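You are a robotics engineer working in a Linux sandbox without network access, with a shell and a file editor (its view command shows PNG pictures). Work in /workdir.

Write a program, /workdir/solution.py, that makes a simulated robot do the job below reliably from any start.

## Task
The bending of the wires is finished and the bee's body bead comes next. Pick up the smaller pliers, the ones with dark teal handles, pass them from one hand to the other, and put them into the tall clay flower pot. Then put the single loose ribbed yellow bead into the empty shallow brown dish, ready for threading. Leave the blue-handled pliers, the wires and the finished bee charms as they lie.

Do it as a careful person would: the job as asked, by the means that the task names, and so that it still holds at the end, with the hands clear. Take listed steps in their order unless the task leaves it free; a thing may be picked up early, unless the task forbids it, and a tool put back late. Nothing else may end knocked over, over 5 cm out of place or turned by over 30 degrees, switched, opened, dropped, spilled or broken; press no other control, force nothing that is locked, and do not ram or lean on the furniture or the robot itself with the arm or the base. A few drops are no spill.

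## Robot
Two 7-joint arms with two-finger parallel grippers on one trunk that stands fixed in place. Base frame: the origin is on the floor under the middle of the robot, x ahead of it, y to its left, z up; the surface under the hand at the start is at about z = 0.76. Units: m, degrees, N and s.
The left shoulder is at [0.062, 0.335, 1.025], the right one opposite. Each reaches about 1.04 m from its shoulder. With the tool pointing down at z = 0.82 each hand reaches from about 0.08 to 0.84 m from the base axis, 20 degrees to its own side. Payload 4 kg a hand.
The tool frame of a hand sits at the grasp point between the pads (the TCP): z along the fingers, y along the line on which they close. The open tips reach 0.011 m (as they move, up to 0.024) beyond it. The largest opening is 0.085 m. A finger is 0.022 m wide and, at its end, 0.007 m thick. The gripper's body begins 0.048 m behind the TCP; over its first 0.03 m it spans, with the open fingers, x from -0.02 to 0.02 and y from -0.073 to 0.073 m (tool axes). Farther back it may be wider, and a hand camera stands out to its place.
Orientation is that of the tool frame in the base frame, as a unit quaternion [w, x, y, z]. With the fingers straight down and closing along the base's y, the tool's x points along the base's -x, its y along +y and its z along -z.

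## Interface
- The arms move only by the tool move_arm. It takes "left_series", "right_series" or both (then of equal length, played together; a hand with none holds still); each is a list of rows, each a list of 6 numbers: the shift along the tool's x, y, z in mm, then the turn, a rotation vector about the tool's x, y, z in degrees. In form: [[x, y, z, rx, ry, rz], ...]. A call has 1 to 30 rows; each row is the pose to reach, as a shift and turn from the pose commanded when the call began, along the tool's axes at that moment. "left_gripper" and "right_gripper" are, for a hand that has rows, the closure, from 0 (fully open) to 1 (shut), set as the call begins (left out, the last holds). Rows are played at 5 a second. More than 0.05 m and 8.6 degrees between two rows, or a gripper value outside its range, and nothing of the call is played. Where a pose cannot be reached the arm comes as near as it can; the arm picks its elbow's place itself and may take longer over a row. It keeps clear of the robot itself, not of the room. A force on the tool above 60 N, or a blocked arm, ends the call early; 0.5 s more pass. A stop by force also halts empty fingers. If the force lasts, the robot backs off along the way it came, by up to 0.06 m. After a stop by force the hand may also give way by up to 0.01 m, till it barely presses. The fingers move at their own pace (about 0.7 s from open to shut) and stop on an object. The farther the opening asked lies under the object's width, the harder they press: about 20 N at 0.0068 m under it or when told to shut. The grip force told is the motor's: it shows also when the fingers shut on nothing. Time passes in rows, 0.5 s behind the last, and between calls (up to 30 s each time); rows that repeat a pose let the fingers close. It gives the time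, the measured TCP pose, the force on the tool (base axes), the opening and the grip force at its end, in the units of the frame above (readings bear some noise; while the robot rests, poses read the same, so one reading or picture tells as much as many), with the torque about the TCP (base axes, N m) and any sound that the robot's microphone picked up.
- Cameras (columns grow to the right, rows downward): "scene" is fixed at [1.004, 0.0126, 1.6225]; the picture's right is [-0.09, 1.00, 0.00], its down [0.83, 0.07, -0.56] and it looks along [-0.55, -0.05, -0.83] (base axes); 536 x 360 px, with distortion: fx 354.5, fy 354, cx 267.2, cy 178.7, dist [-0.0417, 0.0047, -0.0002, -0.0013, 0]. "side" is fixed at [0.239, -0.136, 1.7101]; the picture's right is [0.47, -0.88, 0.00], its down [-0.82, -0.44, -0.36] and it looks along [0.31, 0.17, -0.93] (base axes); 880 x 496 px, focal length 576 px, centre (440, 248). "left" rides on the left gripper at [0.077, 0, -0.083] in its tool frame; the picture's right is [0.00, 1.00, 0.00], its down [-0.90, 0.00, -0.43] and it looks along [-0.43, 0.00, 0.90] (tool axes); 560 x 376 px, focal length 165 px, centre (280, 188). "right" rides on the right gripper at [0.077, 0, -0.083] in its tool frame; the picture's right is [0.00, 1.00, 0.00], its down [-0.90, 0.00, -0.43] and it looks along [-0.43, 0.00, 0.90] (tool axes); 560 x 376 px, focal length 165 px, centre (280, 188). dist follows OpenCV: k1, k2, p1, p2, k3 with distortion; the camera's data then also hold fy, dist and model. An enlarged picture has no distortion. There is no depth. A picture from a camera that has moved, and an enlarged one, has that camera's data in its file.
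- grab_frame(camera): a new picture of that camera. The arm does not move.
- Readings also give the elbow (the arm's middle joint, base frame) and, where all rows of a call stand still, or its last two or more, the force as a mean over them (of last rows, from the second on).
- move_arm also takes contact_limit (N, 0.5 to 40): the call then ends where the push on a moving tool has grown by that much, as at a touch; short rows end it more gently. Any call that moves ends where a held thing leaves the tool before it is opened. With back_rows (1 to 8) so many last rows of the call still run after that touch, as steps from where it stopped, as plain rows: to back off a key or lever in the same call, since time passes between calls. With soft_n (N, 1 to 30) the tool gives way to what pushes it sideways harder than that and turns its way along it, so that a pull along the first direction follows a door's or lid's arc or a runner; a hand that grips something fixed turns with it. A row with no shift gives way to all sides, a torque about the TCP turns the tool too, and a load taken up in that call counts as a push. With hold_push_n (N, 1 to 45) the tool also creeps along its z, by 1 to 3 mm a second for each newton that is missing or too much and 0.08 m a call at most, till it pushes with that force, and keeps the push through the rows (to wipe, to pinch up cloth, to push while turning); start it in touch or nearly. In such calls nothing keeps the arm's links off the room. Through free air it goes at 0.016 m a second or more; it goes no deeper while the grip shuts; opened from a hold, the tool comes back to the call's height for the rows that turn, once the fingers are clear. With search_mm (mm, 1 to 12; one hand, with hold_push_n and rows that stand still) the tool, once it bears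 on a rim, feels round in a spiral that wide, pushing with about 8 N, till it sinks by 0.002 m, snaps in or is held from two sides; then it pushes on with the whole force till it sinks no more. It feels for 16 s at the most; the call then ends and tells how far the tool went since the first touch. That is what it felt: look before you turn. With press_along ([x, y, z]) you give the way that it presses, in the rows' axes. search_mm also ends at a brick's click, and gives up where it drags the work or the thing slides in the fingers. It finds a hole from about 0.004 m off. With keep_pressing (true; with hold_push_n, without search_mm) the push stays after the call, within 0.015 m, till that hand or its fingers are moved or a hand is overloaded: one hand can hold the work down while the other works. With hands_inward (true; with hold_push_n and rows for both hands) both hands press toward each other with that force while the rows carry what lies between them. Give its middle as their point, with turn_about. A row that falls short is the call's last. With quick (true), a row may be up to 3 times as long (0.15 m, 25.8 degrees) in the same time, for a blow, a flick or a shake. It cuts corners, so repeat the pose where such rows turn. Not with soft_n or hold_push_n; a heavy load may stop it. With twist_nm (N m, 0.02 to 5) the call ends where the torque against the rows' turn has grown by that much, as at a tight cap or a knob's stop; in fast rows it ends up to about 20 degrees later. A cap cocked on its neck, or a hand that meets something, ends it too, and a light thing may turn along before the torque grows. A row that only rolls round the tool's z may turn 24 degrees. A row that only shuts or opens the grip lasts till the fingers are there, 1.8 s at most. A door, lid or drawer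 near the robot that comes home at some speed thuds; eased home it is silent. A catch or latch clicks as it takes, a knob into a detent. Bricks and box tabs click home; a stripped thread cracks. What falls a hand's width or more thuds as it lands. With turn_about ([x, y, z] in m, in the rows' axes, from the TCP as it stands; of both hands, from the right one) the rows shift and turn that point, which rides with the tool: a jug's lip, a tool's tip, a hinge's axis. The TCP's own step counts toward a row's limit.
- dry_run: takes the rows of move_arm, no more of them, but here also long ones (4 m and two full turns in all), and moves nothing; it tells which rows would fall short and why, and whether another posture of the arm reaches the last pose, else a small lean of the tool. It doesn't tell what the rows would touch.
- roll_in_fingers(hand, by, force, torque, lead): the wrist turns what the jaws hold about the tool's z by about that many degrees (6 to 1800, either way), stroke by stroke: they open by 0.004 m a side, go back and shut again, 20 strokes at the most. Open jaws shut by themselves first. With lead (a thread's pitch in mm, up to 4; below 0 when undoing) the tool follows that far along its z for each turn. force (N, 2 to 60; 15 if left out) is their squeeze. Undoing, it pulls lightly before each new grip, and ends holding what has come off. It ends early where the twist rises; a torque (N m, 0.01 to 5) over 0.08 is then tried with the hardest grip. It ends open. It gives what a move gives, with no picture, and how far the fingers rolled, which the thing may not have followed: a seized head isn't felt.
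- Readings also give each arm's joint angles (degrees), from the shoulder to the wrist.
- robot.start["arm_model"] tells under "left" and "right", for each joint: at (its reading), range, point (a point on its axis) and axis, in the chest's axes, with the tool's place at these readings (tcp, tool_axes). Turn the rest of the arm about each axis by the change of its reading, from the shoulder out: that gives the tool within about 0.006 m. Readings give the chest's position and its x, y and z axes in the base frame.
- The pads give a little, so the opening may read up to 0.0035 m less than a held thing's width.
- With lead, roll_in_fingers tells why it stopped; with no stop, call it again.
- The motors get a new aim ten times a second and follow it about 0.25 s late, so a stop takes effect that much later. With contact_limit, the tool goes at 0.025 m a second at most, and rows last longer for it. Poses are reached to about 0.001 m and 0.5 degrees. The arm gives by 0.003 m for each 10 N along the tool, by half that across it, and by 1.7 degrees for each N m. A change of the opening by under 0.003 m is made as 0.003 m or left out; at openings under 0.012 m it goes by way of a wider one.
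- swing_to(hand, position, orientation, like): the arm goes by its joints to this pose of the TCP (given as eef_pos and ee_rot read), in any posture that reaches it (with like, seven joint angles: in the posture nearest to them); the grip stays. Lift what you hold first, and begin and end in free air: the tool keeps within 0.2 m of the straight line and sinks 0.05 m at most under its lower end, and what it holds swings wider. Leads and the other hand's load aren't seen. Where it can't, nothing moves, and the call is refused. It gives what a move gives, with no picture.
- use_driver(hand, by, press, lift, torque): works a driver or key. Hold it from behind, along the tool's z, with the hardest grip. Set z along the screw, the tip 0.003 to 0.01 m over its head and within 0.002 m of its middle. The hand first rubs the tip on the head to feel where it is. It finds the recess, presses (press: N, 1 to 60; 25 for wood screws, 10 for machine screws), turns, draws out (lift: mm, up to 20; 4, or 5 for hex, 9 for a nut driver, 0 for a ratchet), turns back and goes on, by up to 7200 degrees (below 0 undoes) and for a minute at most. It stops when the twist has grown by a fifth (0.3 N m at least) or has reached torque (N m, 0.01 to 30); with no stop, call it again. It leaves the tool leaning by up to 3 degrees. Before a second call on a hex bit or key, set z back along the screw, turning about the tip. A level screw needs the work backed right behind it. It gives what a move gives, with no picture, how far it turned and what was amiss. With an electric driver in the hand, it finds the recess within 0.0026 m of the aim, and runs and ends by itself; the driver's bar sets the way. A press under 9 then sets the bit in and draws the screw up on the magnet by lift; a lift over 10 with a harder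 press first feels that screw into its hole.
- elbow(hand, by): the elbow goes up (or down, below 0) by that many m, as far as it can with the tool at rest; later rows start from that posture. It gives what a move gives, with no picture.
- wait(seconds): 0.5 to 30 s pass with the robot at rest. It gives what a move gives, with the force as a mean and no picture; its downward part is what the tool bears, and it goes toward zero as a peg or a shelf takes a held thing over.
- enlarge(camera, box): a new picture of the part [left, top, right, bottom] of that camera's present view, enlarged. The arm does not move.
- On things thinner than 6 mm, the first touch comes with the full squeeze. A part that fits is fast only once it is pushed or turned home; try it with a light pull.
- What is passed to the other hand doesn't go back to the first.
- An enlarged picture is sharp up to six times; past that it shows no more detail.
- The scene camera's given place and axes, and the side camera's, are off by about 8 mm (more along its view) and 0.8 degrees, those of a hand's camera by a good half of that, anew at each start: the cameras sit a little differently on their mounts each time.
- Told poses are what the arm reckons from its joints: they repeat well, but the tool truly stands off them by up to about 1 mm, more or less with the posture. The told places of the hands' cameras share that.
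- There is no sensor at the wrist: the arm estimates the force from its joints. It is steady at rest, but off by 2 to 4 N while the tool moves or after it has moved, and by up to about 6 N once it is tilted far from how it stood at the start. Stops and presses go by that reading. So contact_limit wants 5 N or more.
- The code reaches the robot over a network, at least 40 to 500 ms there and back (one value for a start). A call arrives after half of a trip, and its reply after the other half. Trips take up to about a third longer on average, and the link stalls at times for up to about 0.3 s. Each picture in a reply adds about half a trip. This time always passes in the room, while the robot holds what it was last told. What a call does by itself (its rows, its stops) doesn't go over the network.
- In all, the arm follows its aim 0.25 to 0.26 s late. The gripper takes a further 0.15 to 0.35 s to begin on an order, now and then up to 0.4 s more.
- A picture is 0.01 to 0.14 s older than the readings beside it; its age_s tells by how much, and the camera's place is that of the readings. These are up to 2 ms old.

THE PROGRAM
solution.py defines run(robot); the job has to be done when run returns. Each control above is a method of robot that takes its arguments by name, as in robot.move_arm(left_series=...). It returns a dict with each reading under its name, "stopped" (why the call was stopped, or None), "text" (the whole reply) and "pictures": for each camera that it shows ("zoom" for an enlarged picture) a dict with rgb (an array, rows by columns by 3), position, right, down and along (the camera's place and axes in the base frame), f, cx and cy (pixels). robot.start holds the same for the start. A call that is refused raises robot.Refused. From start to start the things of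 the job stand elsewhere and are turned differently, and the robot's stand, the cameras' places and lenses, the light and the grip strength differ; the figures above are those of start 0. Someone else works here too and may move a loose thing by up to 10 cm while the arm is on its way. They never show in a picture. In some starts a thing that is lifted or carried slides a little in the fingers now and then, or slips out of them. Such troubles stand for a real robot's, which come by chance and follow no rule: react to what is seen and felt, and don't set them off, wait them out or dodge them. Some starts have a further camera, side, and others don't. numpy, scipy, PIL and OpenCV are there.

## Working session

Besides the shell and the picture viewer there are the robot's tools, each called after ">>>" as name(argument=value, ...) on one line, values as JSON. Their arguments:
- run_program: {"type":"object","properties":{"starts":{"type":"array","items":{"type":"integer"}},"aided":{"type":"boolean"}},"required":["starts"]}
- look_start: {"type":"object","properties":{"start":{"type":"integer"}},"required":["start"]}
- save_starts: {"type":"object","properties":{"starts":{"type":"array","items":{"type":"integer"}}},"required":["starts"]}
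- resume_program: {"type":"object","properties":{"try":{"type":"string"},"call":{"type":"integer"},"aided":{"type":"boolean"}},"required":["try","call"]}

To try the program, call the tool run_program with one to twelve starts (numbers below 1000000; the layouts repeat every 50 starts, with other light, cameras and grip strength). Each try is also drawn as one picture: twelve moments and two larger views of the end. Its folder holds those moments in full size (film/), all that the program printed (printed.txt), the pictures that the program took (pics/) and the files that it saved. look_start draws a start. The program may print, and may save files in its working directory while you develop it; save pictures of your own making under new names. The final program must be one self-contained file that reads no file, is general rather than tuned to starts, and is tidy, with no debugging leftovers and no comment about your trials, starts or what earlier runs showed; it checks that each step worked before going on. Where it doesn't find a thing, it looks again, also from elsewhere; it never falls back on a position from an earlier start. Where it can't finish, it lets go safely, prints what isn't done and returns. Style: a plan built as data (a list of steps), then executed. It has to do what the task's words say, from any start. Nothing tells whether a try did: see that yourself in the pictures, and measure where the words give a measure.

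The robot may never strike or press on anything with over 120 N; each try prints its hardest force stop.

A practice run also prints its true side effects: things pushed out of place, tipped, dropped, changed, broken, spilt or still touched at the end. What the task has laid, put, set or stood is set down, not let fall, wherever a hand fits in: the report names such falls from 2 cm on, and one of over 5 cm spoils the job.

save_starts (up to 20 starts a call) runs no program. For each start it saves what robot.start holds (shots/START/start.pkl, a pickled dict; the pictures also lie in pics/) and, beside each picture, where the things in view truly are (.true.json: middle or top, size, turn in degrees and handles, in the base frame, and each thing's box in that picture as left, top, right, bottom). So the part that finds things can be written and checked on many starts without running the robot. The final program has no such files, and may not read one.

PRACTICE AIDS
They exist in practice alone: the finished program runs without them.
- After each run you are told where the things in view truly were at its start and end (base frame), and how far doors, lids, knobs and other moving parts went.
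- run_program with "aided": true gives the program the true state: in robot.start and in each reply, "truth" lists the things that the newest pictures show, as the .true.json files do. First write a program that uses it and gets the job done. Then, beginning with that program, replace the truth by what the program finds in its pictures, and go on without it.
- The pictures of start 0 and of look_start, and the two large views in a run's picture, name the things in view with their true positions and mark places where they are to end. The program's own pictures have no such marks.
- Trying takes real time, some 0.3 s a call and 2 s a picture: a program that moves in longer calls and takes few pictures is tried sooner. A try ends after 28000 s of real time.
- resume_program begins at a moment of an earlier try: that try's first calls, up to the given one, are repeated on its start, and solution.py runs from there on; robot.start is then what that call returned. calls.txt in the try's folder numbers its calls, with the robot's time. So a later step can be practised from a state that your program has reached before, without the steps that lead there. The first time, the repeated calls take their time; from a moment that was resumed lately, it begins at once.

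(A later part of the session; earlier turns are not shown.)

```bash
cd /workdir; cut -c1-260 runs/008_start0/trace.txt
```

```text
[   0.0 #0] STEP look the table over
[   0.0 #1]   . enlarge {'camera': 'left', 'box': [185, 180, 374, 307]}
[   0.0 #2]   . enlarge {'camera': 'right', 'box': [177, 177, 388, 319]}
[   0.0 #2] note teal pliers [[(array([ 0.704, -0.136]), 0.81), (array([ 0.772, -0.041]), 0.47)], [(array([ 0.7  , -0.152]), 0.83), (array([ 0.768, -0.057]), 0.49)]]
[   0.0 #2] note loose bead [[(array([ 0.805, -0.048]), 1.0)], [(array([ 0.803, -0.064]), 1.0)]]
[   0.0 #2] note flower pot [[(array([0.56, 0.07]), 0.97)], [(array([0.556, 0.06 ]), 1.0)]]
[   0.0 #2] note brown dish [[(array([ 0.513, -0.157]), 0.99)], [(array([ 0.505, -0.17 ]), 0.99)]]
[  12.7 #3]   . swing_to left 0 [0.4499, 0.4195, 1.0699] o 0.0853 F [-1.2, 0.5, -0.5] [-13, 6, 2, 97, -3, 68, 16] 
[  19.9 #4]   . swing_to right 0 [0.4499, -0.4204, 1.0693] o 0.0853 F [0.4, 0.1, -0.2] [-16, 6, -1, 97, -3, 68, 16] 
[  19.9 #5]   . enlarge {'camera': 'left', 'box': [294, 16, 560, 194]}
[  19.9 #5] spot flower pot [(array([0.562, 0.064]), 0, 0.99)]
[  19.9 #5]     flower pot [0.5618 0.0641 0.76  ] 0 None err [ 1.8 -1.9]
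[  19.9 #6]   . enlarge {'camera': 'right', 'box': [30, 44, 282, 213]}
[  19.9 #6] spot brown dish [(array([ 0.512, -0.171]), 0, 1.0)]
[  19.9 #6]     brown dish [ 0.5115 -0.171   0.76  ] 0 None err [ 1.5 -5. ]
[  19.9 #7]   . enlarge {'camera': 'right', 'box': [0, 0, 454, 304]}
[  19.9 #7] STEP pick up the teal pliers
[  25.8 #8]   . move_arm right 12 [0.6892, -0.1403, 0.9472] o 0.0853 F [0.5, 0.0, 0.6] [14, 50, -7, 48, 6, 78, -3] 
[  25.8 #9]   . enlarge {'camera': 'right', 'box': [123, 33, 431, 240]}
[  25.8 #9] spot teal pliers [(array([ 0.708, -0.148]), 216, 0.83), (array([ 0.776, -0.053]), 72, 0.48), (array([ 0.818, -0.114]), 0, 0.44)]
[  25.8 #9]     teal pliers [ 0.7063 -0.1511  0.765 ] -142 1.0 hinge [-3. -3. -1.] handle [-60. -14.  -0.] half [-34.  14.  -1.] axis [-0.01 -0.   -1.  ] now 22.6
[  25.8 #10]   . enlarge {'camera': 'right', 'box': [0, 98, 278, 285]}
[  25.8 #10] spot flower pot [(array([0.562, 0.063]), 0, 1.0)]
[  25.8 #10]     flower pot [0.5623 0.0631 0.76  ] 0 None err [ 2.3 -2.9]
[  25.8 #10] grasp right Site(point=array([0., 0., 0.]), along=0.0, width=0.0145, cost=0.0) 0 0.0425 0 0.0 0.0029699423047982445
[  30.8 #11]   . move_arm right 10 [0.7068, -0.1516, 0.825] o 0.0853 F [1.4, 0.2, 1.0] [12, 62, -10, 45, 9, 73, 19] 
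[  30.8 #12]   . enlarge {'camera': 'right', 'box': [122, 53, 446, 270]}
[  30.8 #12] spot teal pliers [(array([ 0.708, -0.147]), 216, 0.81), (array([ 0.777, -0.052]), 72, 0.48)]
[  30.8 #12]     teal pliers [ 0.7069 -0.1495  0.7651] -142 1.0 hinge [-2. -2. -1.] handle [-59. -13.  -0.] half [-33.  15.  -1.] axis [-0.01 -0.   -1.  ] now 22.6
[  33.4 #13]   . move_arm right 4 [0.7063, -0.149, 0.8068] o 0.0424 F [0.3, -0.2, -0.3] [12, 63, -10, 46, 9, 71, 18] 
[  35.6 #14]   . move_arm right 6 [0.7069, -0.1498, 0.7843] o 0.0424 F [0.3, 0.5, 1.2] [12, 65, -10, 46, 9, 70, 18] 
[  38.1 #15]   . move_arm right 5 [0.7071, -0.1492, 0.7851] o 0.0143 F [-0.3, 0.6, 0.5] [12, 65, -10, 46, 10, 70, 18] 
[  38.1 #15] gripped 0.0143 [0.0002 0.0003 0.0002]
[  38.1 #15] STEP pass the pliers to the other hand
[  44.3 #16]   . move_arm right 24 [0.7021, -0.1149, 0.9485] o 0.0143 F [-0.4, 1.1, -0.1] [-10, 66, -40, 38, -9, 84, 92] 
[  48.4 #17]   . move_arm left 15 [0.6958, 0.0061, 1.1422] o 0.0853 F [-1.4, -0.3, 1.3] [8, 35, -10, 58, -33, 59, -19] 
[  48.4 #18]   . enlarge {'camera': 'left', 'box': [184, 161, 286, 229]}
[  48.4 #19]   . enlarge {'camera': 'right', 'box': [180, 62, 384, 198]}
[  48.4 #19]     held pliers [ 0.7007 -0.1002  0.937 ] -80 1.0 hinge [ 1. -1. -3.] handle [-57.  -0.  -1.] half [-33.  10.  -2.] axis [-0.03 -0.02 -1.  ] now -0.0
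[  51.9 #20]   . move_arm left 4 [0.6949, 0.0073, 1.0416] o 0.0853 F [-1.3, 0.7, 1.7] [4, 38, -15, 73, -38, 44, -6] 
[  51.9 #21]   . enlarge {'camera': 'left', 'box': [209, 166, 349, 260]}
[  51.9 #21]     held pliers [ 0.7009 -0.0998  0.937 ] -79 1.0 hinge [ 1. -1. -3.] handle [-57.  -0.  -1.] half [-34.  10.  -2.] axis [-0.03 -0.01 -1.  ] now -0.0
[  54.8 #22]   . move_arm left 5 [0.6898, -0.0086, 1.027] o 0.0403 F [-1.3, -0.7, 1.6] [6, 39, -15, 75, -38, 40, -5] 
[  57.8 #23]   . move_arm left 10 [0.7025, -0.0349, 0.9998] o 0.0403 F [-1.1, -0.6, 0.7] [9, 43, -15, 72, -38, 38, -6] 
[  60.4 #24]   . move_arm left 5 [0.7024, -0.0347, 1.0002] o 0.0096 F [-1.9, -0.4, 0.7] [9, 42, -14, 72, -38, 38, -6] 
[  60.4 #24] taken 0.0096 0.0143
[  62.8 #25]   . move_arm right 5 [0.7021, -0.1144, 0.9485] o 0.0429 F [0.2, -0.2, -0.2] [-10, 66, -40, 38, -9, 83, 92] ['heard: thud']
[  64.7 #26]   . move_arm right 4 [0.7144, -0.1843, 1.0192] o 0.0429 F [0.7, -0.8, 0.0] [-10, 68, -40, 16, -9, 103, 90] 
[  69.8 #27]   . move_arm right 20 [0.4511, -0.4215, 1.0687] o 0.0853 F [1.8, -0.1, -0.6] [-28, 6, -13, 97, -2, 67, 15] 
[  69.8 #27] STEP put the pliers into the pot
[  69.8 #28]   . enlarge {'camera': 'right', 'box': [0, 13, 269, 194]}
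[  69.8 #28] spot flower pot [(array([0.563, 0.063]), 0, 0.62)]
[  69.8 #28]     flower pot [0.5632 0.0625 0.76  ] 0 None err [ 3.2 -3.5]
[  74.3 #29]   . move_arm left 10 [0.5685, 0.0882, 1.0394] o 0.0096 F [-2.3, -1.1, -0.2] [25, 29, 2, 70, -5, 72, -22] 
[  74.3 #30]   . enlarge {'camera': 'left', 'box': [152, 75, 395, 237]}
[  74.3 #30] spot flower pot [(array([0.561, 0.066]), 0, 0.96)]
[  74.3 #30]     flower pot [0.5607 0.066  0.76  ] 0 None err [0.7 0. ]
[  79.5 #31]   . move_arm right 17 [0.5617, -0.2342, 1.0194] o 0.0853 F [0.1, -1.1, 0.7] [-39, 29, -36, 97, -34, 53, 97] 
[  79.5 #32]   . enlarge {'camera': 'right', 'box': [40, 0, 291, 168]}
[  79.5 #32]     held pliers [0.5496 0.0773 0.95  ] -44 1.0 hinge [-1. -4. -2.] handle [-58. -14.  -1.] half [-32.  14.  -1.] axis [-0.02  0.01 -0.99] now 22.6
[  79.5 #33]   . enlarge {'camera': 'left', 'box': [151, 76, 393, 239]}
[  79.5 #33] spot flower pot [(array([0.561, 0.066]), 0, 0.93)]
[  79.5 #33]     flower pot [0.5605 0.0662 0.76  ] 0 None err [0.5 0.2]
[  83.4 #34]   . move_arm left 3 [0.564, 0.0934, 1.0404] o 0.0096 F [-1.8, 0.3, 0.5] [24, 28, 2, 72, -5, 71, -21] 
[  90.5 #35]   . move_arm left 30 [0.5793, 0.0773, 0.9232] o 0.0096 F [-2.4, 1.1, -0.2] [25, 35, 2, 81, -6, 54, -21] 
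[  92.7 #36]   . move_arm left 6 [0.5816, 0.0753, 0.9015] o 0.0096 F [-1.4, 0.8, 2.1] [24, 37, 1, 82, -6, 52, -20] 
[  92.7 #36] lowered False [0.0001 0.0001 0.002 ]
[  95.1 #37]   . move_arm left 5 [0.5818, 0.0755, 0.8994] o 0.0265 F [-0.2, -1.0, 0.4] [24, 37, 1, 82, -6, 51, -20] 
[  98.2 #38]   . move_arm left 10 [0.5634, 0.0927, 1.0408] o 0.0265 F [-1.7, -0.2, -1.5] [24, 28, 2, 72, -5, 71, -21] 
[ 102.2 #39]   . move_arm right 15 [0.45, -0.4203, 1.0694] o 0.0853 F [1.4, -0.7, 0.2] [-27, 6, -13, 97, -2, 67, 15] 
[ 105.6 #40]   . move_arm left 8 [0.5604, 0.0663, 0.9998] o 0.0853 F [-1.6, 1.0, 0.1] [26, 37, -3, 62, 2, 81, 0] 
[ 105.6 #41]   . enlarge {'camera': 'left', 'box': [156, 59, 399, 222]}
[ 105.6 #41] spot flower pot [(array([0.561, 0.066]), 0, 0.94)]
[ 105.6 #41]     flower pot [0.5607 0.0662 0.76  ] 0 None err [0.7 0.2]
[ 105.6 #41] lies in teal pliers 0.000415
[ 105.6 #41] STEP pick up the loose bead
[ 109.6 #42]   . move_arm left 10 [0.4487, 0.42, 1.0722] o 0.0853 F [-1.2, 0.9, -0.7] [-5, 5, 11, 97, -4, 68, 17] 
[ 113.5 #43]   . move_arm right 14 [0.7449, -0.0723, 0.9473] o 0.0853 F [0.7, -0.3, -0.1] [14, 50, -16, 52, 15, 59, -8] 
[ 113.5 #44]   . enlarge {'camera': 'right', 'box': [137, 58, 418, 247]}
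[ 113.5 #44] spot loose bead [(array([ 0.81, -0.06]), -142, 1.0)]
[ 113.5 #44]     loose bead [ 0.8097 -0.0598  0.7655] -142 None err [-0.3 -2.8] dyaw 1
[ 113.5 #45]   . enlarge {'camera': 'left', 'box': [295, 16, 560, 194]}
[ 113.5 #45] spot flower pot [(array([0.562, 0.064]), 0, 0.99)]
[ 113.5 #45]     flower pot [0.5617 0.0642 0.76  ] 0 None err [ 1.7 -1.8]
[ 113.5 #45] grasp right Site(point=array([0., 0., 0.]), along=0.0, width=0.0105, cost=0.0) 22 0.0305 8 -21.999999999999996 2.6627919334066315
[ 118.6 #46]   . move_arm right 11 [0.8073, -0.0625, 0.826] o 0.0853 F [1.3, -1.3, -0.5] [8, 70, -27, 36, 16, 58, 26] 
[ 118.6 #47]   . enlarge {'camera': 'right', 'box': [194, 151, 368, 268]}
[ 118.6 #47] spot loose bead [(array([ 0.81 , -0.059]), -143, 1.0)]
[ 118.6 #47]     loose bead [ 0.8098 -0.0586  0.7655] -143 None err [-0.2 -1.6] dyaw -0
[ 121.6 #48]   . move_arm right 4 [0.8078, -0.0601, 0.8085] o 0.0299 F [1.2, -0.3, -0.4] [8, 70, -27, 38, 16, 55, 26] 
[ 123.9 #49]   . move_arm right 6 [0.808, -0.0618, 0.7872] o 0.0299 F [0.8, -0.4, 0.4] [8, 72, -26, 38, 16, 54, 26] 
[ 126.4 #50]   . move_arm right 5 [0.8078, -0.0614, 0.7875] o 0.012 F [0.8, -0.5, 0.6] [9, 72, -26, 38, 16, 54, 26] 
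[ 126.4 #50] gripped 0.012 [-0.0001 -0.0008  0.0005]
[ 126.4 #50] STEP put the bead into the dish
[ 131.6 #51]   . move_arm right 20 [0.4538, -0.1896, 0.9472] o 0.012 F [0.6, -0.5, -0.1] [0, 12, -22, 118, 9, 33, -9] 
[ 131.6 #52]   . enlarge {'camera': 'right', 'box': [115, 35, 445, 256]}
[ 131.6 #52] spot brown dish [(array([ 0.51 , -0.168]), 0, 1.0)]
[ 131.6 #52]     brown dish [ 0.51   -0.1685  0.76  ] 0 None err [ 0.  -2.5]
[ 131.6 #53]   . enlarge {'camera': 'right', 'box': [0, 0, 376, 252]}
[ 131.6 #53] spot flower pot [(array([0.562, 0.061]), 0, 0.87)]
[ 131.6 #53]     flower pot [0.5623 0.0608 0.76  ] 0 None err [ 2.3 -5.2]
[ 135.9 #54]   . move_arm right 8 [0.508, -0.1697, 0.8277] o 0.012 F [1.0, -0.7, -1.0] [12, 31, -10, 117, 21, 16, -19] 
[ 138.7 #55]   . move_arm right 9 [0.5075, -0.17, 0.7923] o 0.012 F [1.9, 0.1, -0.2] [16, 35, -6, 118, 22, 9, -21] 
[ 138.7 #55] lowered False [-0.0003 -0.0007 -0.0002]
[ 141.1 #56]   . move_arm right 5 [0.5078, -0.1693, 0.7923] o 0.0239 F [1.0, 0.1, 0.2] [15, 36, -6, 118, 22, 9, -20] 
[ 142.9 #57]   . move_arm right 4 [0.5074, -0.1697, 0.8225] o 0.0239 F [0.9, -1.6, 0.3] [12, 32, -10, 117, 21, 14, -19] 
[ 144.7 #58]   . move_arm right 4 [0.5073, -0.1692, 0.9373] o 0.0239 F [1.5, -0.4, 0.2] [4, 20, -20, 109, 13, 35, -11] 
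[ 147.7 #59]   . move_arm right 5 [0.5096, -0.1687, 0.9492] o 0.0853 F [0.3, 0.1, -0.2] [6, 29, -22, 88, 12, 64, -10] 
[ 147.7 #60]   . enlarge {'camera': 'right', 'box': [132, 42, 426, 239]}
[ 147.7 #60] spot brown dish [(array([ 0.511, -0.168]), 0, 0.99)]
[ 147.7 #60]     brown dish [ 0.5105 -0.168   0.76  ] 0 None err [ 0.5 -2. ]
[ 147.7 #60] lies in loose bead 0.000193
[ 147.7 #60] STEP draw the hands back
[ 151.3 #61]   . move_arm right 8 [0.4506, -0.4205, 1.0704] o 0.0853 F [0.1, -0.3, 0.1] [-25, 6, -11, 96, -2, 68, 15] 
[ 151.3 #61] PRINT All steps are done.
```

View /workdir/runs/008_start0/film.png

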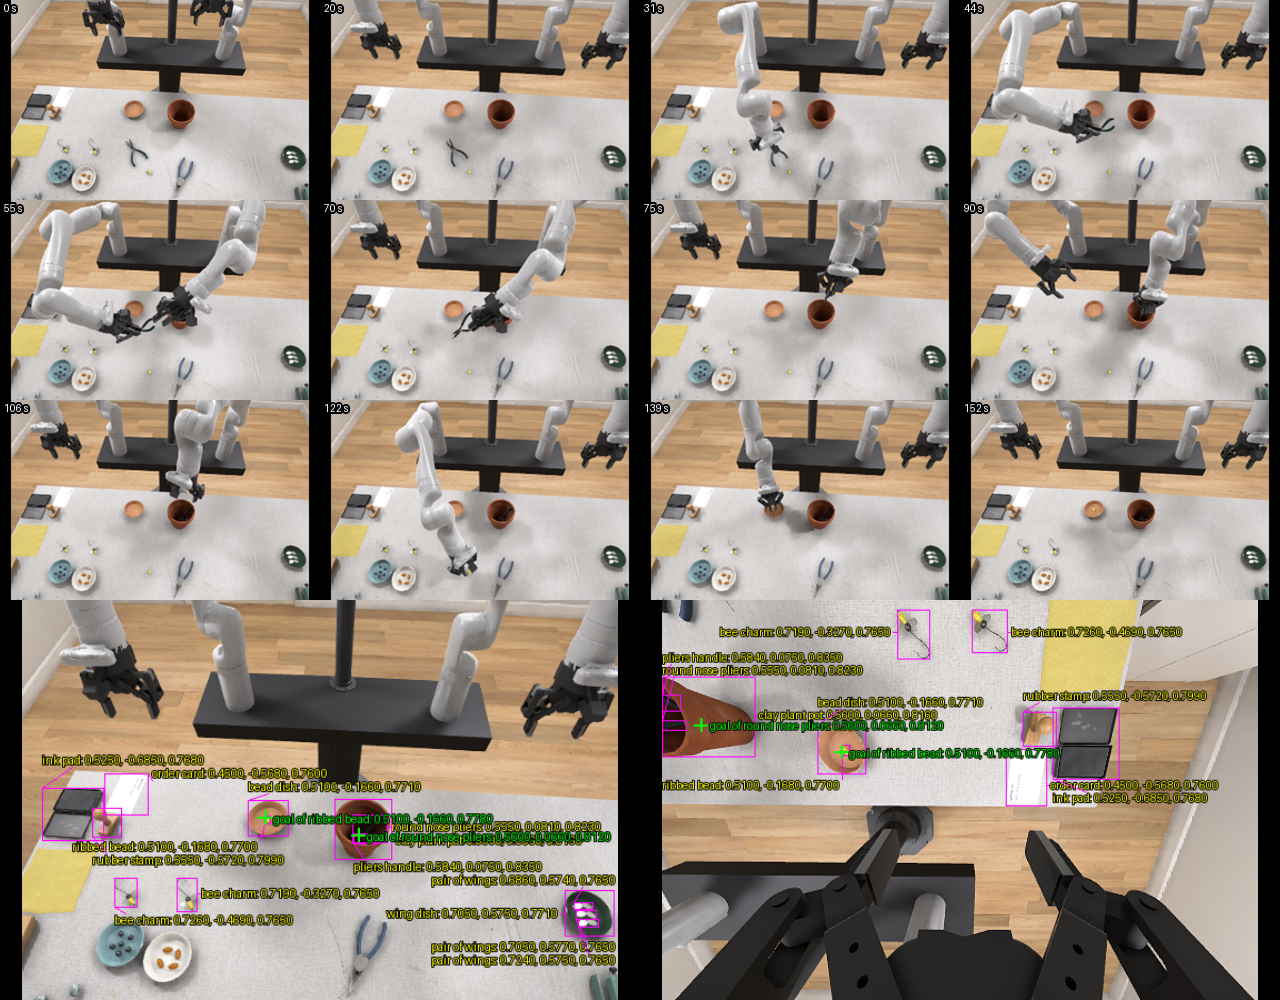

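>>> run_program(starts=[1,2,3,7,16,35], aided=true)

```text
start 1: the program ran to its end; ended at 167 s after 75 calls; force stops 0; side effects: none; picture: runs/009_start1/film.png
truly, at the start (base frame, m): round nose pliers middle [0.756, -0.217, 0.764], turned 168.0 degrees; clay plant pot middle [0.634, 0.23, 0.816], turned 28.0 degrees; ribbed bead middle [0.836, -0.087, 0.766], turned -178.0 degrees; bead dish middle [0.591, -0.208, 0.771], turned 179.0 degrees
truly, at the end (base frame, m): round nose pliers middle [0.63, 0.24, 0.82], turned -102.0 degrees; clay plant pot middle [0.634, 0.23, 0.816], turned 28.0 degrees; ribbed bead middle [0.59, -0.207, 0.77], turned -167.0 degrees; bead dish middle [0.591, -0.208, 0.771], turned 179.0 degrees; pliers handle middle [0.657, 0.229, 0.833], turned to 22.6 degrees (shut 0.0, open 23.0); order card middle [0.5, -0.618, 0.76], turned -2.0 degrees; rubber stamp middle [0.605, -0.622, 0.799], turned -10.0 degrees; vise jaw middle [0.429, 0.77, 0.824], slid to 0.01 (shut 0.0, open 0.03); pair of wings middle [0.736, 0.524, 0.765], turned -87.0 degrees; wing dish middle [0.755, 0.525, 0.771], turned -90.0 degrees; pair of wings middle [0.755, 0.527, 0.765], turned -94.0 degrees
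truly, parts that move: vise jaw slides from 0 (shut) to 30 (open) mm: 10 at the start, 10 to 10 on the way, 10 at the end; pliers handle turns from 0 (shut) to 23 (open) degrees: 22.6 at the start, 22.6 to 22.6 on the way, 22.6 at the end; pliers handle turns from 0 (shut) to 34 (open) degrees: 0 at the start, 0 to 0 on the way, 0 at the end; stock drawer slides from 0 (shut) to 320 (open) mm: 0 at the start, 0 to 0 on the way, 0 at the end; pliers handle turns from 0 (shut) to 23 (open) degrees: -0 at the start, -0 to -0 on the way, -0 at the end; pliers handle turns from 0 (shut) to 23 (open) degrees: -0 at the start, -0 to -0 on the way, -0 at the end; pliers handle turns from 0 (shut) to 23 (open) degrees: 22.6 at the start, 22.6 to 22.6 on the way, 22.6 at the end; pliers handle turns from 0 (shut) to 23 (open) degrees: -0 at the start, -0 to -0 on the way, -0 at the end
pass the pliers to the other hand: it slipped out of the right hand
All steps are done.
t=166 calls=75

start 2: the program ran to its end; ended at 144 s after 62 calls; force stops 0; side effects: none; picture: runs/009_start2/film.png
truly, at the start (base frame, m): round nose pliers middle [0.957, -0.127, 0.764], turned -162.0 degrees; clay plant pot middle [0.55, 0.124, 0.816], turned 7.0 degrees; ribbed bead middle [0.678, -0.047, 0.766], turned 56.0 degrees; bead dish middle [0.558, -0.222, 0.771], turned -110.0 degrees
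truly, at the end (base frame, m): round nose pliers middle [0.556, 0.146, 0.826], turned -105.0 degrees; clay plant pot middle [0.55, 0.124, 0.816], turned 7.0 degrees; ribbed bead middle [0.558, -0.224, 0.77], turned 13.0 degrees; bead dish middle [0.558, -0.222, 0.771], turned -110.0 degrees; rubber stamp middle [0.555, -0.622, 0.799], turned -10.0 degrees; order card middle [0.45, -0.618, 0.76], turned -2.0 degrees; pliers handle middle [0.58, 0.128, 0.839], turned to 22.6 degrees (shut 0.0, open 23.0); pair of wings middle [0.686, 0.524, 0.765], turned -87.0 degrees; wing dish middle [0.705, 0.525, 0.771], turned -90.0 degrees; pair of wings middle [0.705, 0.527, 0.765], turned -94.0 degrees; bee charm middle [0.719, -0.377, 0.765], turned -55.0 degrees; pair of wings middle [0.724, 0.525, 0.765], turned -84.0 degrees; bee charm middle [0.726, -0.519, 0.765], turned -42.0 degrees; vise jaw middle [0.379, 0.77, 0.824], slid to 0.01 (shut 0.0, open 0.03); ink pad middle [0.525, -0.735, 0.768], turned -90.0 degrees
truly, parts that move: vise jaw slides from 0 (shut) to 30 (open) mm: 10 at the start, 10 to 10 on the way, 10 at the end; pliers handle turns from 0 (shut) to 23 (open) degrees: 22.6 at the start, 22.6 to 22.6 on the way, 22.6 at the end; pliers handle turns from 0 (shut) to 34 (open) degrees: 0 at the start, 0 to 0 on the way, 0 at the end; scale tare button slides from 0 (shut) to 2 (open) mm: -0 at the start, -0 to -0 on the way, -0 at the end; pliers handle turns from 0 (shut) to 23 (open) degrees: -0 at the start, -0 to -0 on the way, -0 at the end; pliers handle turns from 0 (shut) to 23 (open) degrees: -0 at the start, -0 to -0 on the way, -0 at the end; pliers handle turns from 0 (shut) to 23 (open) degrees: -0 at the start, -0 to -0 on the way, -0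 at the end; pliers handle turns from 0 (shut) to 23 (open) degrees: -0 at the start, -0 to -0 on the way, -0 at the end
All steps are done.
t=143 calls=62

start 3: the program ran to its end; ended at 181 s after 87 calls; force stops 0; side effects: none; picture: runs/009_start3/film.png
truly, at the start (base frame, m): round nose pliers middle [0.982, -0.203, 0.764], turned 92.0 degrees; clay plant pot middle [0.502, 0.149, 0.816], turned -131.0 degrees; ribbed bead middle [0.713, 0.108, 0.766], turned 11.0 degrees; bead dish middle [0.434, -0.225, 0.771], turned 58.0 degrees
truly, at the end (base frame, m): round nose pliers middle [0.495, 0.159, 0.822], turned -59.0 degrees; clay plant pot middle [0.502, 0.149, 0.816], turned -131.0 degrees; ribbed bead middle [0.433, -0.225, 0.77], turned 34.0 degrees; bead dish middle [0.434, -0.225, 0.771], turned 58.0 degrees; pliers handle middle [0.523, 0.167, 0.836], turned to 22.6 degrees (shut 0.0, open 23.0); rubber stamp middle [0.555, -0.622, 0.799], turned -10.0 degrees; order card middle [0.45, -0.618, 0.76], turned -2.0 degrees; pair of wings middle [0.686, 0.524, 0.765], turned -87.0 degrees; wing dish middle [0.705, 0.525, 0.771], turned -90.0 degrees; bee charm middle [0.719, -0.377, 0.765], turned -55.0 degrees; bee charm middle [0.726, -0.519, 0.765], turned -42.0 degrees; vise jaw middle [0.379, 0.77, 0.824], slid to 0.01 (shut 0.0, open 0.03); ink pad middle [0.525, -0.735, 0.768], turned -90.0 degrees
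truly, parts that move: vise jaw slides from 0 (shut) to 30 (open) mm: 10 at the start, 10 to 10 on the way, 10 at the end; pliers handle turns from 0 (shut) to 23 (open) degrees: 22.6 at the start, 22.6 to 22.6 on the way, 22.6 at the end; scale tare button slides from 0 (shut) to 2 (open) mm: -0 at the start, -0 to -0 on the way, -0 at the end; pliers handle turns from 0 (shut) to 34 (open) degrees: 0 at the start, 0 to 0 on the way, 0 at the end; pliers handle turns from 0 (shut) to 23 (open) degrees: 22.6 at the start, -0 to 22.6 on the way, 22.6 at the end; pliers handle turns from 0 (shut) to 23 (open) degrees: 22.6 at the start, 22.6 to 22.6 on the way, 22.6 at the end; stock drawer slides from 0 (shut) to 320 (open) mm: 0 at the start, 0 to 0 on the way, 0 at the end; pliers handle turns from 0 (shut) to 23 (open) degrees: -0 at the start, -0 to -0 on the way, -0 at the end
pick up the teal pliers: it slipped out of the right hand
All steps are done.
t=181 calls=87

start 7: the program ran to its end; ended at 127 s after 64 calls; force stops 0; side effects: none; picture: runs/009_start7/film.png
truly, at the start (base frame, m): round nose pliers middle [0.802, -0.157, 0.764], turned 97.0 degrees; clay plant pot middle [0.434, 0.22, 0.816], turned 100.0 degrees; ribbed bead middle [0.468, 0.108, 0.766], turned -146.0 degrees; bead dish middle [0.268, 0.011, 0.771], turned -1.0 degrees; pliers handle middle [0.616, 0.096, 0.765], turned to 0.0 degrees (shut 0.0, open 34.0); curved wire middle [0.633, 0.03, 0.76]; long nose pliers middle [0.621, 0.073, 0.765], turned -20.0 degrees; bee charm middle [0.519, -0.327, 0.765], turned -55.0 degrees
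truly, at the end (base frame, m): round nose pliers middle [0.426, 0.226, 0.821], turned -28.0 degrees; clay plant pot middle [0.434, 0.22, 0.816], turned 100.0 degrees; ribbed bead middle [0.271, 0.006, 0.77], turned -146.0 degrees; bead dish middle [0.268, 0.011, 0.771], turned -1.0 degrees; pliers handle middle [0.446, 0.246, 0.836], turned to 22.6 degrees (shut 0.0, open 23.0); bee charm middle [0.526, -0.469, 0.765], turned -42.0 degrees; bee charm middle [0.519, -0.327, 0.765], turned -55.0 degrees; rubber stamp middle [0.355, -0.572, 0.799], turned -10.0 degrees; pair of wings middle [0.486, 0.574, 0.765], turned -87.0 degrees; wing dish middle [0.505, 0.575, 0.771], turned -90.0 degrees; round bead middle [0.621, -0.445, 0.77], turned -21.0 degrees; pair of wings middle [0.505, 0.577, 0.765], turned -94.0 degrees; round bead middle [0.627, -0.421, 0.77], turned -80.0 degrees; pair of wings middle [0.524, 0.575, 0.765], turned -84.0 degrees; round bead middle [0.642, -0.437, 0.77], turned -39.0 degrees; bead dish middle [0.64, -0.435, 0.771], turned -90.0 degrees
truly, parts that move: pliers handle turns from 0 (shut) to 34 (open) degrees: 0 at the start, 0 to 0 on the way, 0 at the end; punch lever turns from 0 (shut) to 24 (open) degrees: -0 at the start, -0 to -0 on the way, -0 at the end; punch ram slides from 0 (shut) to 9 (open) mm: -0 at the start, -0 to -0 on the way, -0 at the end; punch drawer slides from 0 (shut) to 50 (open) mm: 0 at the start, 0 to 0 on the way, 0 at the end; pliers handle turns from 0 (shut) to 23 (open) degrees: 22.6 at the start, -0 to 22.6 on the way, 22.6 at the end; scale tare button slides from 0 (shut) to 2 (open) mm: -0 at the start, -0 to -0 on the way, -0 at the end; pliers handle turns from 0 (shut) to 23 (open) degrees: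 -0 at the start, -0 to -0 on the way, -0 at the end; pliers handle turns from 0 (shut) to 34 (open) degrees: 0 at the start, 0 to 0 on the way, 0 at the end
All steps are done.
t=127 calls=64

start 16: the program ran to its end; ended at 180 s after 72 calls; force stops 0; side effects: none; picture: runs/009_start16/film.png
truly, at the start (base frame, m): round nose pliers middle [0.925, -0.207, 0.764], turned -79.0 degrees; clay plant pot middle [0.665, 0.231, 0.816], turned 170.0 degrees; ribbed bead middle [0.746, -0.05, 0.766], turned -10.0 degrees; bead dish middle [0.553, -0.3, 0.771], turned 100.0 degrees
truly, at the end (base frame, m): round nose pliers middle [0.658, 0.239, 0.82], turned -78.0 degrees; clay plant pot middle [0.665, 0.231, 0.816], turned 170.0 degrees; ribbed bead middle [0.552, -0.299, 0.77], turned 5.0 degrees; bead dish middle [0.553, -0.3, 0.771], turned 100.0 degrees; order card middle [0.5, -0.618, 0.76], turned -2.0 degrees; pliers handle middle [0.688, 0.239, 0.833], turned to 22.6 degrees (shut 0.0, open 23.0); rubber stamp middle [0.605, -0.622, 0.799], turned -10.0 degrees; vise jaw middle [0.429, 0.77, 0.824], slid to 0.01 (shut 0.0, open 0.03); pair of wings middle [0.736, 0.524, 0.765], turned -87.0 degrees; wing dish middle [0.755, 0.525, 0.771], turned -90.0 degrees; pair of wings middle [0.755, 0.527, 0.765], turned -94.0 degrees
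truly, parts that move: vise jaw slides from 0 (shut) to 30 (open) mm: 10 at the start, 10 to 10 on the way, 10 at the end; pliers handle turns from 0 (shut) to 23 (open) degrees: 22.6 at the start, 22.6 to 22.6 on the way, 22.6 at the end; scale tare button slides from 0 (shut) to 2 (open) mm: -0 at the start, -0 to -0 on the way, -0 at the end; pliers handle turns from 0 (shut) to 23 (open) degrees: 22.6 at the start, 22.6 to 22.6 on the way, 22.6 at the end; pliers handle turns from 0 (shut) to 34 (open) degrees: 0 at the start, 0 to 0 on the way, 0 at the end; pliers handle turns from 0 (shut) to 23 (open) degrees: 22.6 at the start, 22.6 to 22.6 on the way, 22.6 at the end; pliers handle turns from 0 (shut) to 23 (open) degrees: 22.6 at the start, 22.6 to 22.6 on the way, 22.6 at the end; stock drawer slides from 0 (shut) to 320 (open) mm: 0 at the start, 0 to 0 on the way, 0 at the end
All steps are done.
t=180 calls=72

start 35: the program ran to its end; ended at 155 s after 73 calls; force stops 0; side effects: none; picture: runs/009_start35/film.png
truly, at the start (base frame, m): round nose pliers middle [0.947, -0.215, 0.764], turned -77.0 degrees; clay plant pot middle [0.496, 0.112, 0.816], turned -32.0 degrees; ribbed bead middle [0.695, -0.013, 0.766], turned 26.0 degrees; bead dish middle [0.598, -0.092, 0.771], turned -172.0 degrees
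truly, at the end (base frame, m): round nose pliers middle [0.495, 0.127, 0.823], turned -90.0 degrees; clay plant pot middle [0.496, 0.112, 0.816], turned -32.0 degrees; ribbed bead middle [0.601, -0.097, 0.77], turned 24.0 degrees; bead dish middle [0.598, -0.092, 0.771], turned -172.0 degrees; rubber stamp middle [0.555, -0.622, 0.799], turned -10.0 degrees; order card middle [0.45, -0.618, 0.76], turned -2.0 degrees; pliers handle middle [0.523, 0.118, 0.836], turned to 22.6 degrees (shut 0.0, open 23.0); pair of wings middle [0.686, 0.524, 0.765], turned -87.0 degrees; wing dish middle [0.705, 0.525, 0.771], turned -90.0 degrees; pair of wings middle [0.705, 0.527, 0.765], turned -94.0 degrees; bee charm middle [0.719, -0.377, 0.765], turned -55.0 degrees; pair of wings middle [0.724, 0.525, 0.765], turned -84.0 degrees; bee charm middle [0.726, -0.519, 0.765], turned -42.0 degrees; vise jaw middle [0.379, 0.77, 0.824], slid to 0.01 (shut 0.0, open 0.03); ink pad middle [0.525, -0.735, 0.768], turned -90.0 degrees
truly, parts that move: vise jaw slides from 0 (shut) to 30 (open) mm: 10 at the start, 10 to 10 on the way, 10 at the end; pliers handle turns from 0 (shut) to 23 (open) degrees: 22.6 at the start, -0 to 22.6 on the way, 22.6 at the end; scale tare button slides from 0 (shut) to 2 (open) mm: -0 at the start, -0 to -0 on the way, -0 at the end; stock drawer slides from 0 (shut) to 320 (open) mm: 0 at the start, 0 to 0 on the way, 0 at the end; pliers handle turns from 0 (shut) to 23 (open) degrees: 22.6 at the start, 22.6 to 22.6 on the way, 22.6 at the end; pliers handle turns from 0 (shut) to 34 (open) degrees: 0 at the start, 0 to 0 on the way, 0 at the end; pliers handle turns from 0 (shut) to 23 (open) degrees: 22.6 at the start, 22.6 to 22.6 on the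 way, 22.6 at the end; pliers handle turns from 0 (shut) to 23 (open) degrees: 22.6 at the start, 22.6 to 22.6 on the way, 22.6 at the end
All steps are done.
t=155 calls=73
```

```bash
cd /workdir; sed -n '/STEP pick up the teal/,/STEP put the pliers/p' runs/009_start1/trace.txt | cut -c1-330 | grep -v enlarge | head -50; echo ------; sed -n '/STEP pick up the teal/,/STEP pass/p' runs/009_start3/trace.txt | cut -c1-330 | grep -v enlarge | head -70
```

```text
[  18.8 #7] STEP pick up the teal pliers
[  23.4 #8]   . move_arm right 11 [0.7039, -0.2134, 0.9484] o 0.0851 F [0.4, -0.4, 2.1] [8, 49, -4, 50, 3, 76, -1] 
[  23.4 #9] spot teal pliers [(array([ 0.734, -0.222]), 160, 0.79), (array([ 0.846, -0.226]), 16, 0.49)]
[  23.4 #9]     teal pliers [ 0.7319 -0.2206  0.765 ] 157 1.0 hinge [-2. -0. -1.] handle [-59. -11.  -0.] half [-33.  17.  -1.] axis [-0.01  0.   -1.  ] now 22.6
[  23.4 #10] spot flower pot [(array([0.632, 0.231]), 0, 1.0)]
[  23.4 #10]     flower pot [0.6321 0.2312 0.76  ] 0 None err [-1.9  1.2]
[  23.4 #10] grasp right Site(point=array([0., 0., 0.]), along=0.0, width=0.0145, cost=0.0) 0 0.050499999999999996 -8 0.0 0.31666338003628214
[  28.0 #11]   . move_arm right 13 [0.7324, -0.2211, 0.8246] o 0.0851 F [-1.6, 0.3, 0.7] [10, 64, 4, 41, -3, 76, -38] 
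[  28.0 #12] spot teal pliers [(array([ 0.735, -0.222]), 160, 0.77), (array([ 0.851, -0.227]), 16, 0.46), (array([ 0.827, -0.297]), 304, 0.45)]
[  28.0 #12]     teal pliers [ 0.7324 -0.2197  0.7651] 157 1.0 hinge [-2.  1. -1.] handle [-59. -11.  -0.] half [-33.  18.  -1.] axis [-0.01  0.01 -1.  ] now 22.6
[  30.2 #13]   . move_arm right 4 [0.7321, -0.2194, 0.8066] o 0.0499 F [-0.9, -1.3, 0.3] [10, 64, 4, 42, -3, 73, -39] 
[  32.2 #14]   . move_arm right 6 [0.7322, -0.2195, 0.7852] o 0.0499 F [-1.2, -0.3, 2.0] [10, 66, 4, 43, -3, 71, -39] 
[  34.6 #15]   . move_arm right 5 [0.7323, -0.22, 0.7857] o 0.0143 F [-0.9, -0.2, 1.8] [10, 66, 4, 43, -3, 71, -38] 
[  34.6 #15] gripped 0.0143 [-0.0001 -0.0003  0.0008]
[  34.6 #15] STEP pass the pliers to the other hand
[  41.7 #16]   . move_arm right 30 [0.6072, -0.0342, 0.9663] o 0.0143 F [-1.1, -0.7, -0.3] [-26, 54, -56, 90, -19, 33, 78] 
[  43.0 #17]   . move_arm right 3 [0.5966, -0.0158, 0.9456] o 0.0 F [-1.7, -1.0, 1.8] [-28, 60, -62, 95, -16, 24, 89] ['heard: thud, thud', 'stopped in row 3 (right hand): the held thing left the tool; the commanded pose is now the measured one']
[  44.5 #18]   . wait right 0 [0.597, -0.0163, 0.9453] o 0.0 F [-1.5, -0.5, 1.5] [-28, 60, -62, 95, -16, 24, 89] 
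[  44.5 #18] PRINT pass the pliers to the other hand: it slipped out of the right hand
[  46.9 #19]   . move_arm right 5 [0.597, -0.0163, 0.9453] o 0.026 F [-1.6, -0.5, 1.5] [-28, 60, -62, 95, -16, 24, 89] 
[  46.9 #19] STEP pick up the teal pliers
[  51.5 #20]   . move_arm right 19 [0.4499, -0.4197, 1.0701] o 0.0851 F [0.6, 1.0, -0.7] [-36, 7, -23, 96, 0, 68, 13] 
[  51.5 #21]   . grab_frame {'camera': 'scene'}
[  51.5 #22]   . grab_frame {'camera': 'side'}
[  51.5 #22] note teal pliers [[(array([0.561, 0.043]), 0.82), (array([0.567, 0.159]), 0.47)], [(array([0.577, 0.047]), 0.84), (array([0.583, 0.163]), 0.51)]]
[  56.9 #23]   . move_arm right 15 [0.559, 0.0435, 0.9465] o 0.0851 F [1.0, -2.5, -0.1] [25, 52, -33, 50, 25, 83, -13] 
[  56.9 #24] spot teal pliers [(array([0.573, 0.035]), 248, 0.82), (array([0.582, 0.153]), 104, 0.52)]
[  56.9 #24]     teal pliers [0.5728 0.0334 0.765 ] -110 1.0 hinge [-1.  2. -1.] handle [-58.  -9.  -0.] half [-32.  19.  -1.] axis [-0.01 -0.   -1.  ] now 22.6
[  56.9 #25] spot flower pot [(array([0.632, 0.231]), 0, 1.0)]
[  56.9 #25]     flower pot [0.6321 0.2312 0.76  ] 0 None err [-1.9  1.2]
[  56.9 #25] grasp right Site(point=array([0., 0., 0.]), along=0.0, width=0.0145, cost=0.0) 0 0.0425 0 0.0 0.01714420664337695
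[  61.2 #26]   . move_arm right 11 [0.5727, 0.033, 0.8252] o 0.0851 F [-1.0, -0.7, 1.8] [20, 60, -37, 59, 33, 70, 16] 
[  61.2 #27] spot teal pliers [(array([0.573, 0.035]), 248, 0.8), (array([0.58 , 0.151]), 104, 0.5), (array([0.65 , 0.126]), 32, 0.43)]
[  61.2 #27]     teal pliers [0.5729 0.033  0.7652] -111 1.0 hinge [-2.  2. -1.] handle [-58. -10.  -0.] half [-33.  19.  -1.] axis [-0.01 -0.   -1.  ] now 22.6
[  63.9 #28]   . move_arm right 4 [0.5734, 0.0333, 0.8071] o 0.0431 F [0.3, -1.9, -1.5] [21, 61, -36, 60, 34, 68, 16] 
[  65.9 #29]   . move_arm right 6 [0.573, 0.0327, 0.7846] o 0.0429 F [0.7, 0.0, 0.6] [21, 63, -35, 61, 34, 66, 15] 
[  68.3 #30]   . move_arm right 5 [0.573, 0.0327, 0.785] o 0.0143 F [0.2, -0.2, 0.7] [21, 63, -35, 61, 34, 66, 16] 
[  68.3 #30] gripped 0.0143 [ 0.0001 -0.0003  0.0001]
[  68.3 #30] STEP pass the pliers to the other hand
[  72.9 #31]   . move_arm right 18 [0.5403, -0.0141, 0.9441] o 0.0143 F [-1.6, -1.4, 1.2] [-24, 46, -55, 122, 28, -18, 24] 
[  76.4 #32]   . move_arm left 13 [0.5846, 0.0361, 1.1602] o 0.0851 F [-1.1, -0.9, -0.7] [10, 38, -10, 41, -25, 95, 6] 
[  76.4 #34]     held pliers [5.480e-01 1.000e-04 9.429e-01] -118 0.9714285714285714 hinge [ 2.  1. -7.] handle [-55.   1.  -3.] half [-31.  12.  -5.] axis [-0.09 -0.04 -1.  ] now -0.0
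[  79.0 #35]   . move_arm left 4 [0.6009, 0.071, 1.0636] o 0.0851 F [-2.0, -1.9, -1.1] [0, 41, -14, 58, -31, 83, 24] 
[  79.0 #36]     held pliers [0.5494 0.0027 0.9408] -118 0.990979381443299 hinge [ 3.  1. -3.] handle [-55.   2.  -1.] half [-31.  12.  -2.] axis [-0.04 -0.02 -1.  ] now -0.0
[  81.3 #37]   . move_arm left 5 [0.5885, 0.0625, 1.0475] o 0.04 F [0.1, -1.2, -0.4] [3, 38, -13, 63, -29, 79, 23] 
[  84.2 #38]   . move_arm left 10 [0.5839, 0.0392, 1.0154] o 0.04 F [-1.1, -1.1, -0.6] [5, 39, -13, 68, -29, 72, 24] 
[  86.6 #39]   . move_arm left 5 [0.5841, 0.0393, 1.0159] o 0.0097 F [-0.5, -1.2, 0.2] [5, 39, -13, 68, -29, 72, 24] 
[  86.6 #39] taken 0.0097 0.0143
[  89.0 #40]   . move_arm right 5 [0.5407, -0.0144, 0.9446] o 0.0429 F [-2.1, -2.1, 1.2] [-24, 46, -55, 122, 28, -18, 24] ['heard: thud']
[  90.8 #41]   . move_arm right 5 [0.4964, -0.0888, 0.9951] o 0.0429 F [-1.2, -1.1, 1.4] [-48, 44, -74, 128, 34, -7, 21] 
------
[  18.2 #7] STEP pick up the teal pliers
[  22.5 #8]   . move_arm right 15 [0.8786, -0.1924, 0.9483] o 0.0851 F [-1.0, -2.2, 0.1] [9, 59, 0, 35, 0, 55, 0] 
[  22.5 #9] spot teal pliers [(array([ 0.977, -0.179]), 80, 0.8), (array([ 0.921, -0.282]), 224, 0.48)]
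[  22.5 #9]     teal pliers [ 0.9754 -0.1784  0.765 ] 80 1.0 hinge [-4.  2. -1.] handle [-61. -10.   0.] half [-36.  18.  -1.] axis [-0.01 -0.   -1.  ] now 22.6
[  22.5 #10] spot flower pot [(array([0.502, 0.15 ]), 0, 0.98)]
[  22.5 #10]     flower pot [0.5019 0.1501 0.76  ] 0 None err [-0.1  1.1]
[  22.5 #10] grasp right Site(point=array([-0.038,  0.023,  0.   ]), along=-29.0, width=0.0096, cost=1.0) 46 0.0376 -12 38.98734788472546 4.714871277496769
[  26.5 #11]   . move_arm right 14 [0.9389, -0.2169, 0.8241] o 0.0851 F [-0.7, -2.7, 0.8] [-8, 78, -27, 31, -11, 40, 55] 
[  26.5 #12] spot teal pliers [(array([ 0.975, -0.181]), 80, 0.74)]
[  26.5 #12]     teal pliers [ 0.9727 -0.1795  0.765 ] 81 1.0 hinge [-2. -1. -1.] handle [-59. -11.   0.] half [-34.  17.  -1.] axis [-0.01 -0.   -1.  ] now 22.6
[  28.2 #13]   . move_arm right 4 [0.9369, -0.22, 0.8068] o 0.0375 F [0.2, -3.6, 0.2] [-9, 78, -27, 33, -11, 38, 56] 
[  30.0 #14]   . move_arm right 6 [0.937, -0.219, 0.7842] o 0.0375 F [-1.3, -3.5, 1.3] [-9, 80, -28, 33, -11, 36, 58] 
[  32.0 #15]   . move_arm right 5 [0.937, -0.2191, 0.7843] o 0.0087 F [-1.1, -3.6, 1.1] [-9, 80, -28, 32, -11, 37, 57] 
[  32.0 #15] gripped 0.0087 [ 0.      0.0004 -0.    ]
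[  34.7 #16]   . move_arm right 22 [0.937, -0.2186, 0.8855] o 0.0 F [0.0, -4.0, -0.4] [-8, 72, -25, 30, -10, 45, 51] ['stopped in row 5 (right hand): the held thing left the tool; the commanded pose is now the measured one']
[  36.0 #17]   . wait right 0 [0.9368, -0.2186, 0.8857] o 0.0 F [-0.4, -3.9, -1.1] [-8, 72, -25, 31, -10, 45, 51] 
[  36.0 #17] PRINT pick up the teal pliers: it slipped out of the right hand
[  38.0 #18]   . move_arm right 5 [0.9368, -0.2186, 0.8857] o 0.026 F [-0.5, -3.9, -1.1] [-8, 72, -25, 31, -10, 45, 51] 
[  38.0 #18] STEP pick up the teal pliers
[  39.0 #19]   . move_arm right 2 [0.937, -0.219, 0.9344] o 0.026 F [0.2, -2.9, -0.1] [-7, 70, -24, 26, -10, 51, 48] 
[  43.2 #20]   . move_arm right 14 [0.4509, -0.4197, 1.0687] o 0.0851 F [-0.7, -0.6, 0.5] [-21, 6, -7, 97, -2, 68, 16] 
[  43.2 #21]   . grab_frame {'camera': 'scene'}
[  43.2 #22]   . grab_frame {'camera': 'side'}
[  43.2 #22] note teal pliers [[(array([ 0.979, -0.182]), 0.82), (array([ 0.963, -0.3  ]), 0.52)], [(array([ 0.967, -0.196]), 0.8), (array([ 0.951, -0.314]), 0.51)]]
[  48.6 #23]   . move_arm right 15 [0.8746, -0.2001, 0.9455] o 0.0851 F [0.6, -2.2, 0.2] [7, 59, -7, 37, 7, 55, -2] 
[  48.6 #24] spot teal pliers [(array([ 0.974, -0.188]), 64, 0.79), (array([ 0.958, -0.302]), 280, 0.49)]
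[  48.6 #24]     teal pliers [ 0.9709 -0.1862  0.765 ] 66 1.0 hinge [-4. -1. -1.] handle [-60. -11.  -0.] half [-36.  17.  -1.] axis [-0.01  0.01 -1.  ] now 22.6
[  48.6 #25] spot flower pot [(array([0.502, 0.15 ]), 0, 0.99)]
[  48.6 #25]     flower pot [0.5017 0.1499 0.76  ] 0 None err [-0.3  0.9]
[  48.6 #25] grasp right Site(point=array([-0.038,  0.023,  0.   ]), along=-29.0, width=0.0096, cost=1.0) 54 0.0376 12 45.038535962643444 4.651426731379745
[  53.5 #26]   . move_arm right 17 [0.927, -0.2207, 0.8227] o 0.0851 F [-1.2, -3.8, -0.1] [-16, 83, -44, 31, -7, 43, 73] 
[  53.5 #27] spot teal pliers [(array([ 0.972, -0.19 ]), 64, 0.67)]
[  53.5 #27]     teal pliers [ 0.969  -0.1868  0.765 ] 66 1.0 hinge [-2. -2. -1.] handle [-59. -13.   0.] half [-34.  16.  -1.] axis [-0.01  0.   -1.  ] now 22.6
[  55.2 #28]   . move_arm right 4 [0.9253, -0.2209, 0.805] o 0.0381 F [-0.7, -2.6, 0.7] [-16, 84, -44, 31, -8, 43, 74] 
[  57.0 #29]   . move_arm right 6 [0.925, -0.2206, 0.7824] o 0.0381 F [-1.0, -3.5, 0.7] [-15, 87, -45, 30, -8, 42, 76] 
[  59.9 #30]   . move_arm right 5 [0.9251, -0.2211, 0.783] o 0.0087 F [-1.5, -3.1, 2.3] [-15, 87, -45, 30, -8, 42, 76] 
[  59.9 #30] gripped 0.0087 [-0.0002  0.      0.0005]
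[  66.2 #31]   . move_arm right 21 [0.6375, -0.2666, 0.8115] o 0.0087 F [0.0, -3.7, 0.7] [-52, 70, -58, 108, -1, 2, 81] 
[  68.4 #32]   . move_arm right 8 [0.6372, -0.2661, 0.7841] o 0.0087 F [-1.5, -3.2, 3.8] [-52, 74, -57, 108, 1, 0, 82] 
[  68.4 #32] lowered False [-0.0001  0.0001  0.0011]
[  70.5 #33]   . move_arm right 5 [0.6373, -0.2661, 0.7831] o 0.0372 F [-0.8, -3.8, 1.0] [-52, 74, -57, 108, 1, 0, 82] 
[  72.1 #34]   . move_arm right 5 [0.6374, -0.2664, 0.9328] o 0.0372 F [0.2, -3.5, -0.9] [-54, 54, -62, 106, -11, 13, 77] 
[  76.7 #35]   . move_arm right 15 [0.675, -0.2243, 0.9464] o 0.0851 F [0.3, -1.3, 0.9] [8, 48, -6, 51, 4, 81, -2] 
[  76.7 #36] spot teal pliers [(array([ 0.676, -0.221]), 80, 0.82), (array([ 0.65 , -0.346]), 256, 0.43)]
[  76.7 #36]     teal pliers [ 0.6733 -0.2212  0.765 ] 81 1.0 hinge [-4.  1. -1.] handle [-61. -11.  -0.] half [-36.  18.  -1.] axis [-0.01 -0.   -1.  ] now 22.6
[  76.7 #37] spot flower pot [(array([0.502, 0.15 ]), 0, 0.98)]
[  76.7 #37]     flower pot [0.502  0.1502 0.76  ] 0 None err [0.  1.2]
[  76.7 #37] grasp right Site(point=array([0., 0., 0.]), along=0.0, width=0.0145, cost=0.0) 0 0.0425 0 0.0 0.29912495954742263
[  81.3 #38]   . move_arm right 16 [0.6733, -0.2213, 0.8247] o 0.0851 F [0.2, -0.4, 0.9] [2, 56, -19, 61, 17, 66, 61] 
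[  81.3 #39] spot teal pliers [(array([ 0.673, -0.221]), 80, 0.74)]
[  81.3 #39]     teal pliers [ 0.6713 -0.2232  0.765 ] 81 1.0 hinge [-2. -1. -1.] handle [-59. -12.  -0.] half [-34.  16.  -1.] axis [-0.01 -0.   -1.  ] now 22.6
[  83.0 #40]   . move_arm right 4 [0.6707, -0.2228, 0.8068] o 0.0423 F [0.6, -0.4, 0.8] [2, 57, -18, 63, 17, 63, 61] 
[  84.8 #41]   . move_arm right 6 [0.6717, -0.2231, 0.7853] o 0.0423 F [0.9, -0.6, 2.8] [2, 58, -18, 64, 18, 61, 60] 
[  87.1 #42]   . move_arm right 5 [0.6716, -0.2227, 0.7852] o 0.0143 F [-0.1, -0.4, 1.1] [2, 58, -18, 64, 18, 60, 60] 
[  87.1 #42] gripped 0.0143 [0.0003 0.0005 0.0003]
[  87.1 #42] STEP pass the pliers to the other hand
```

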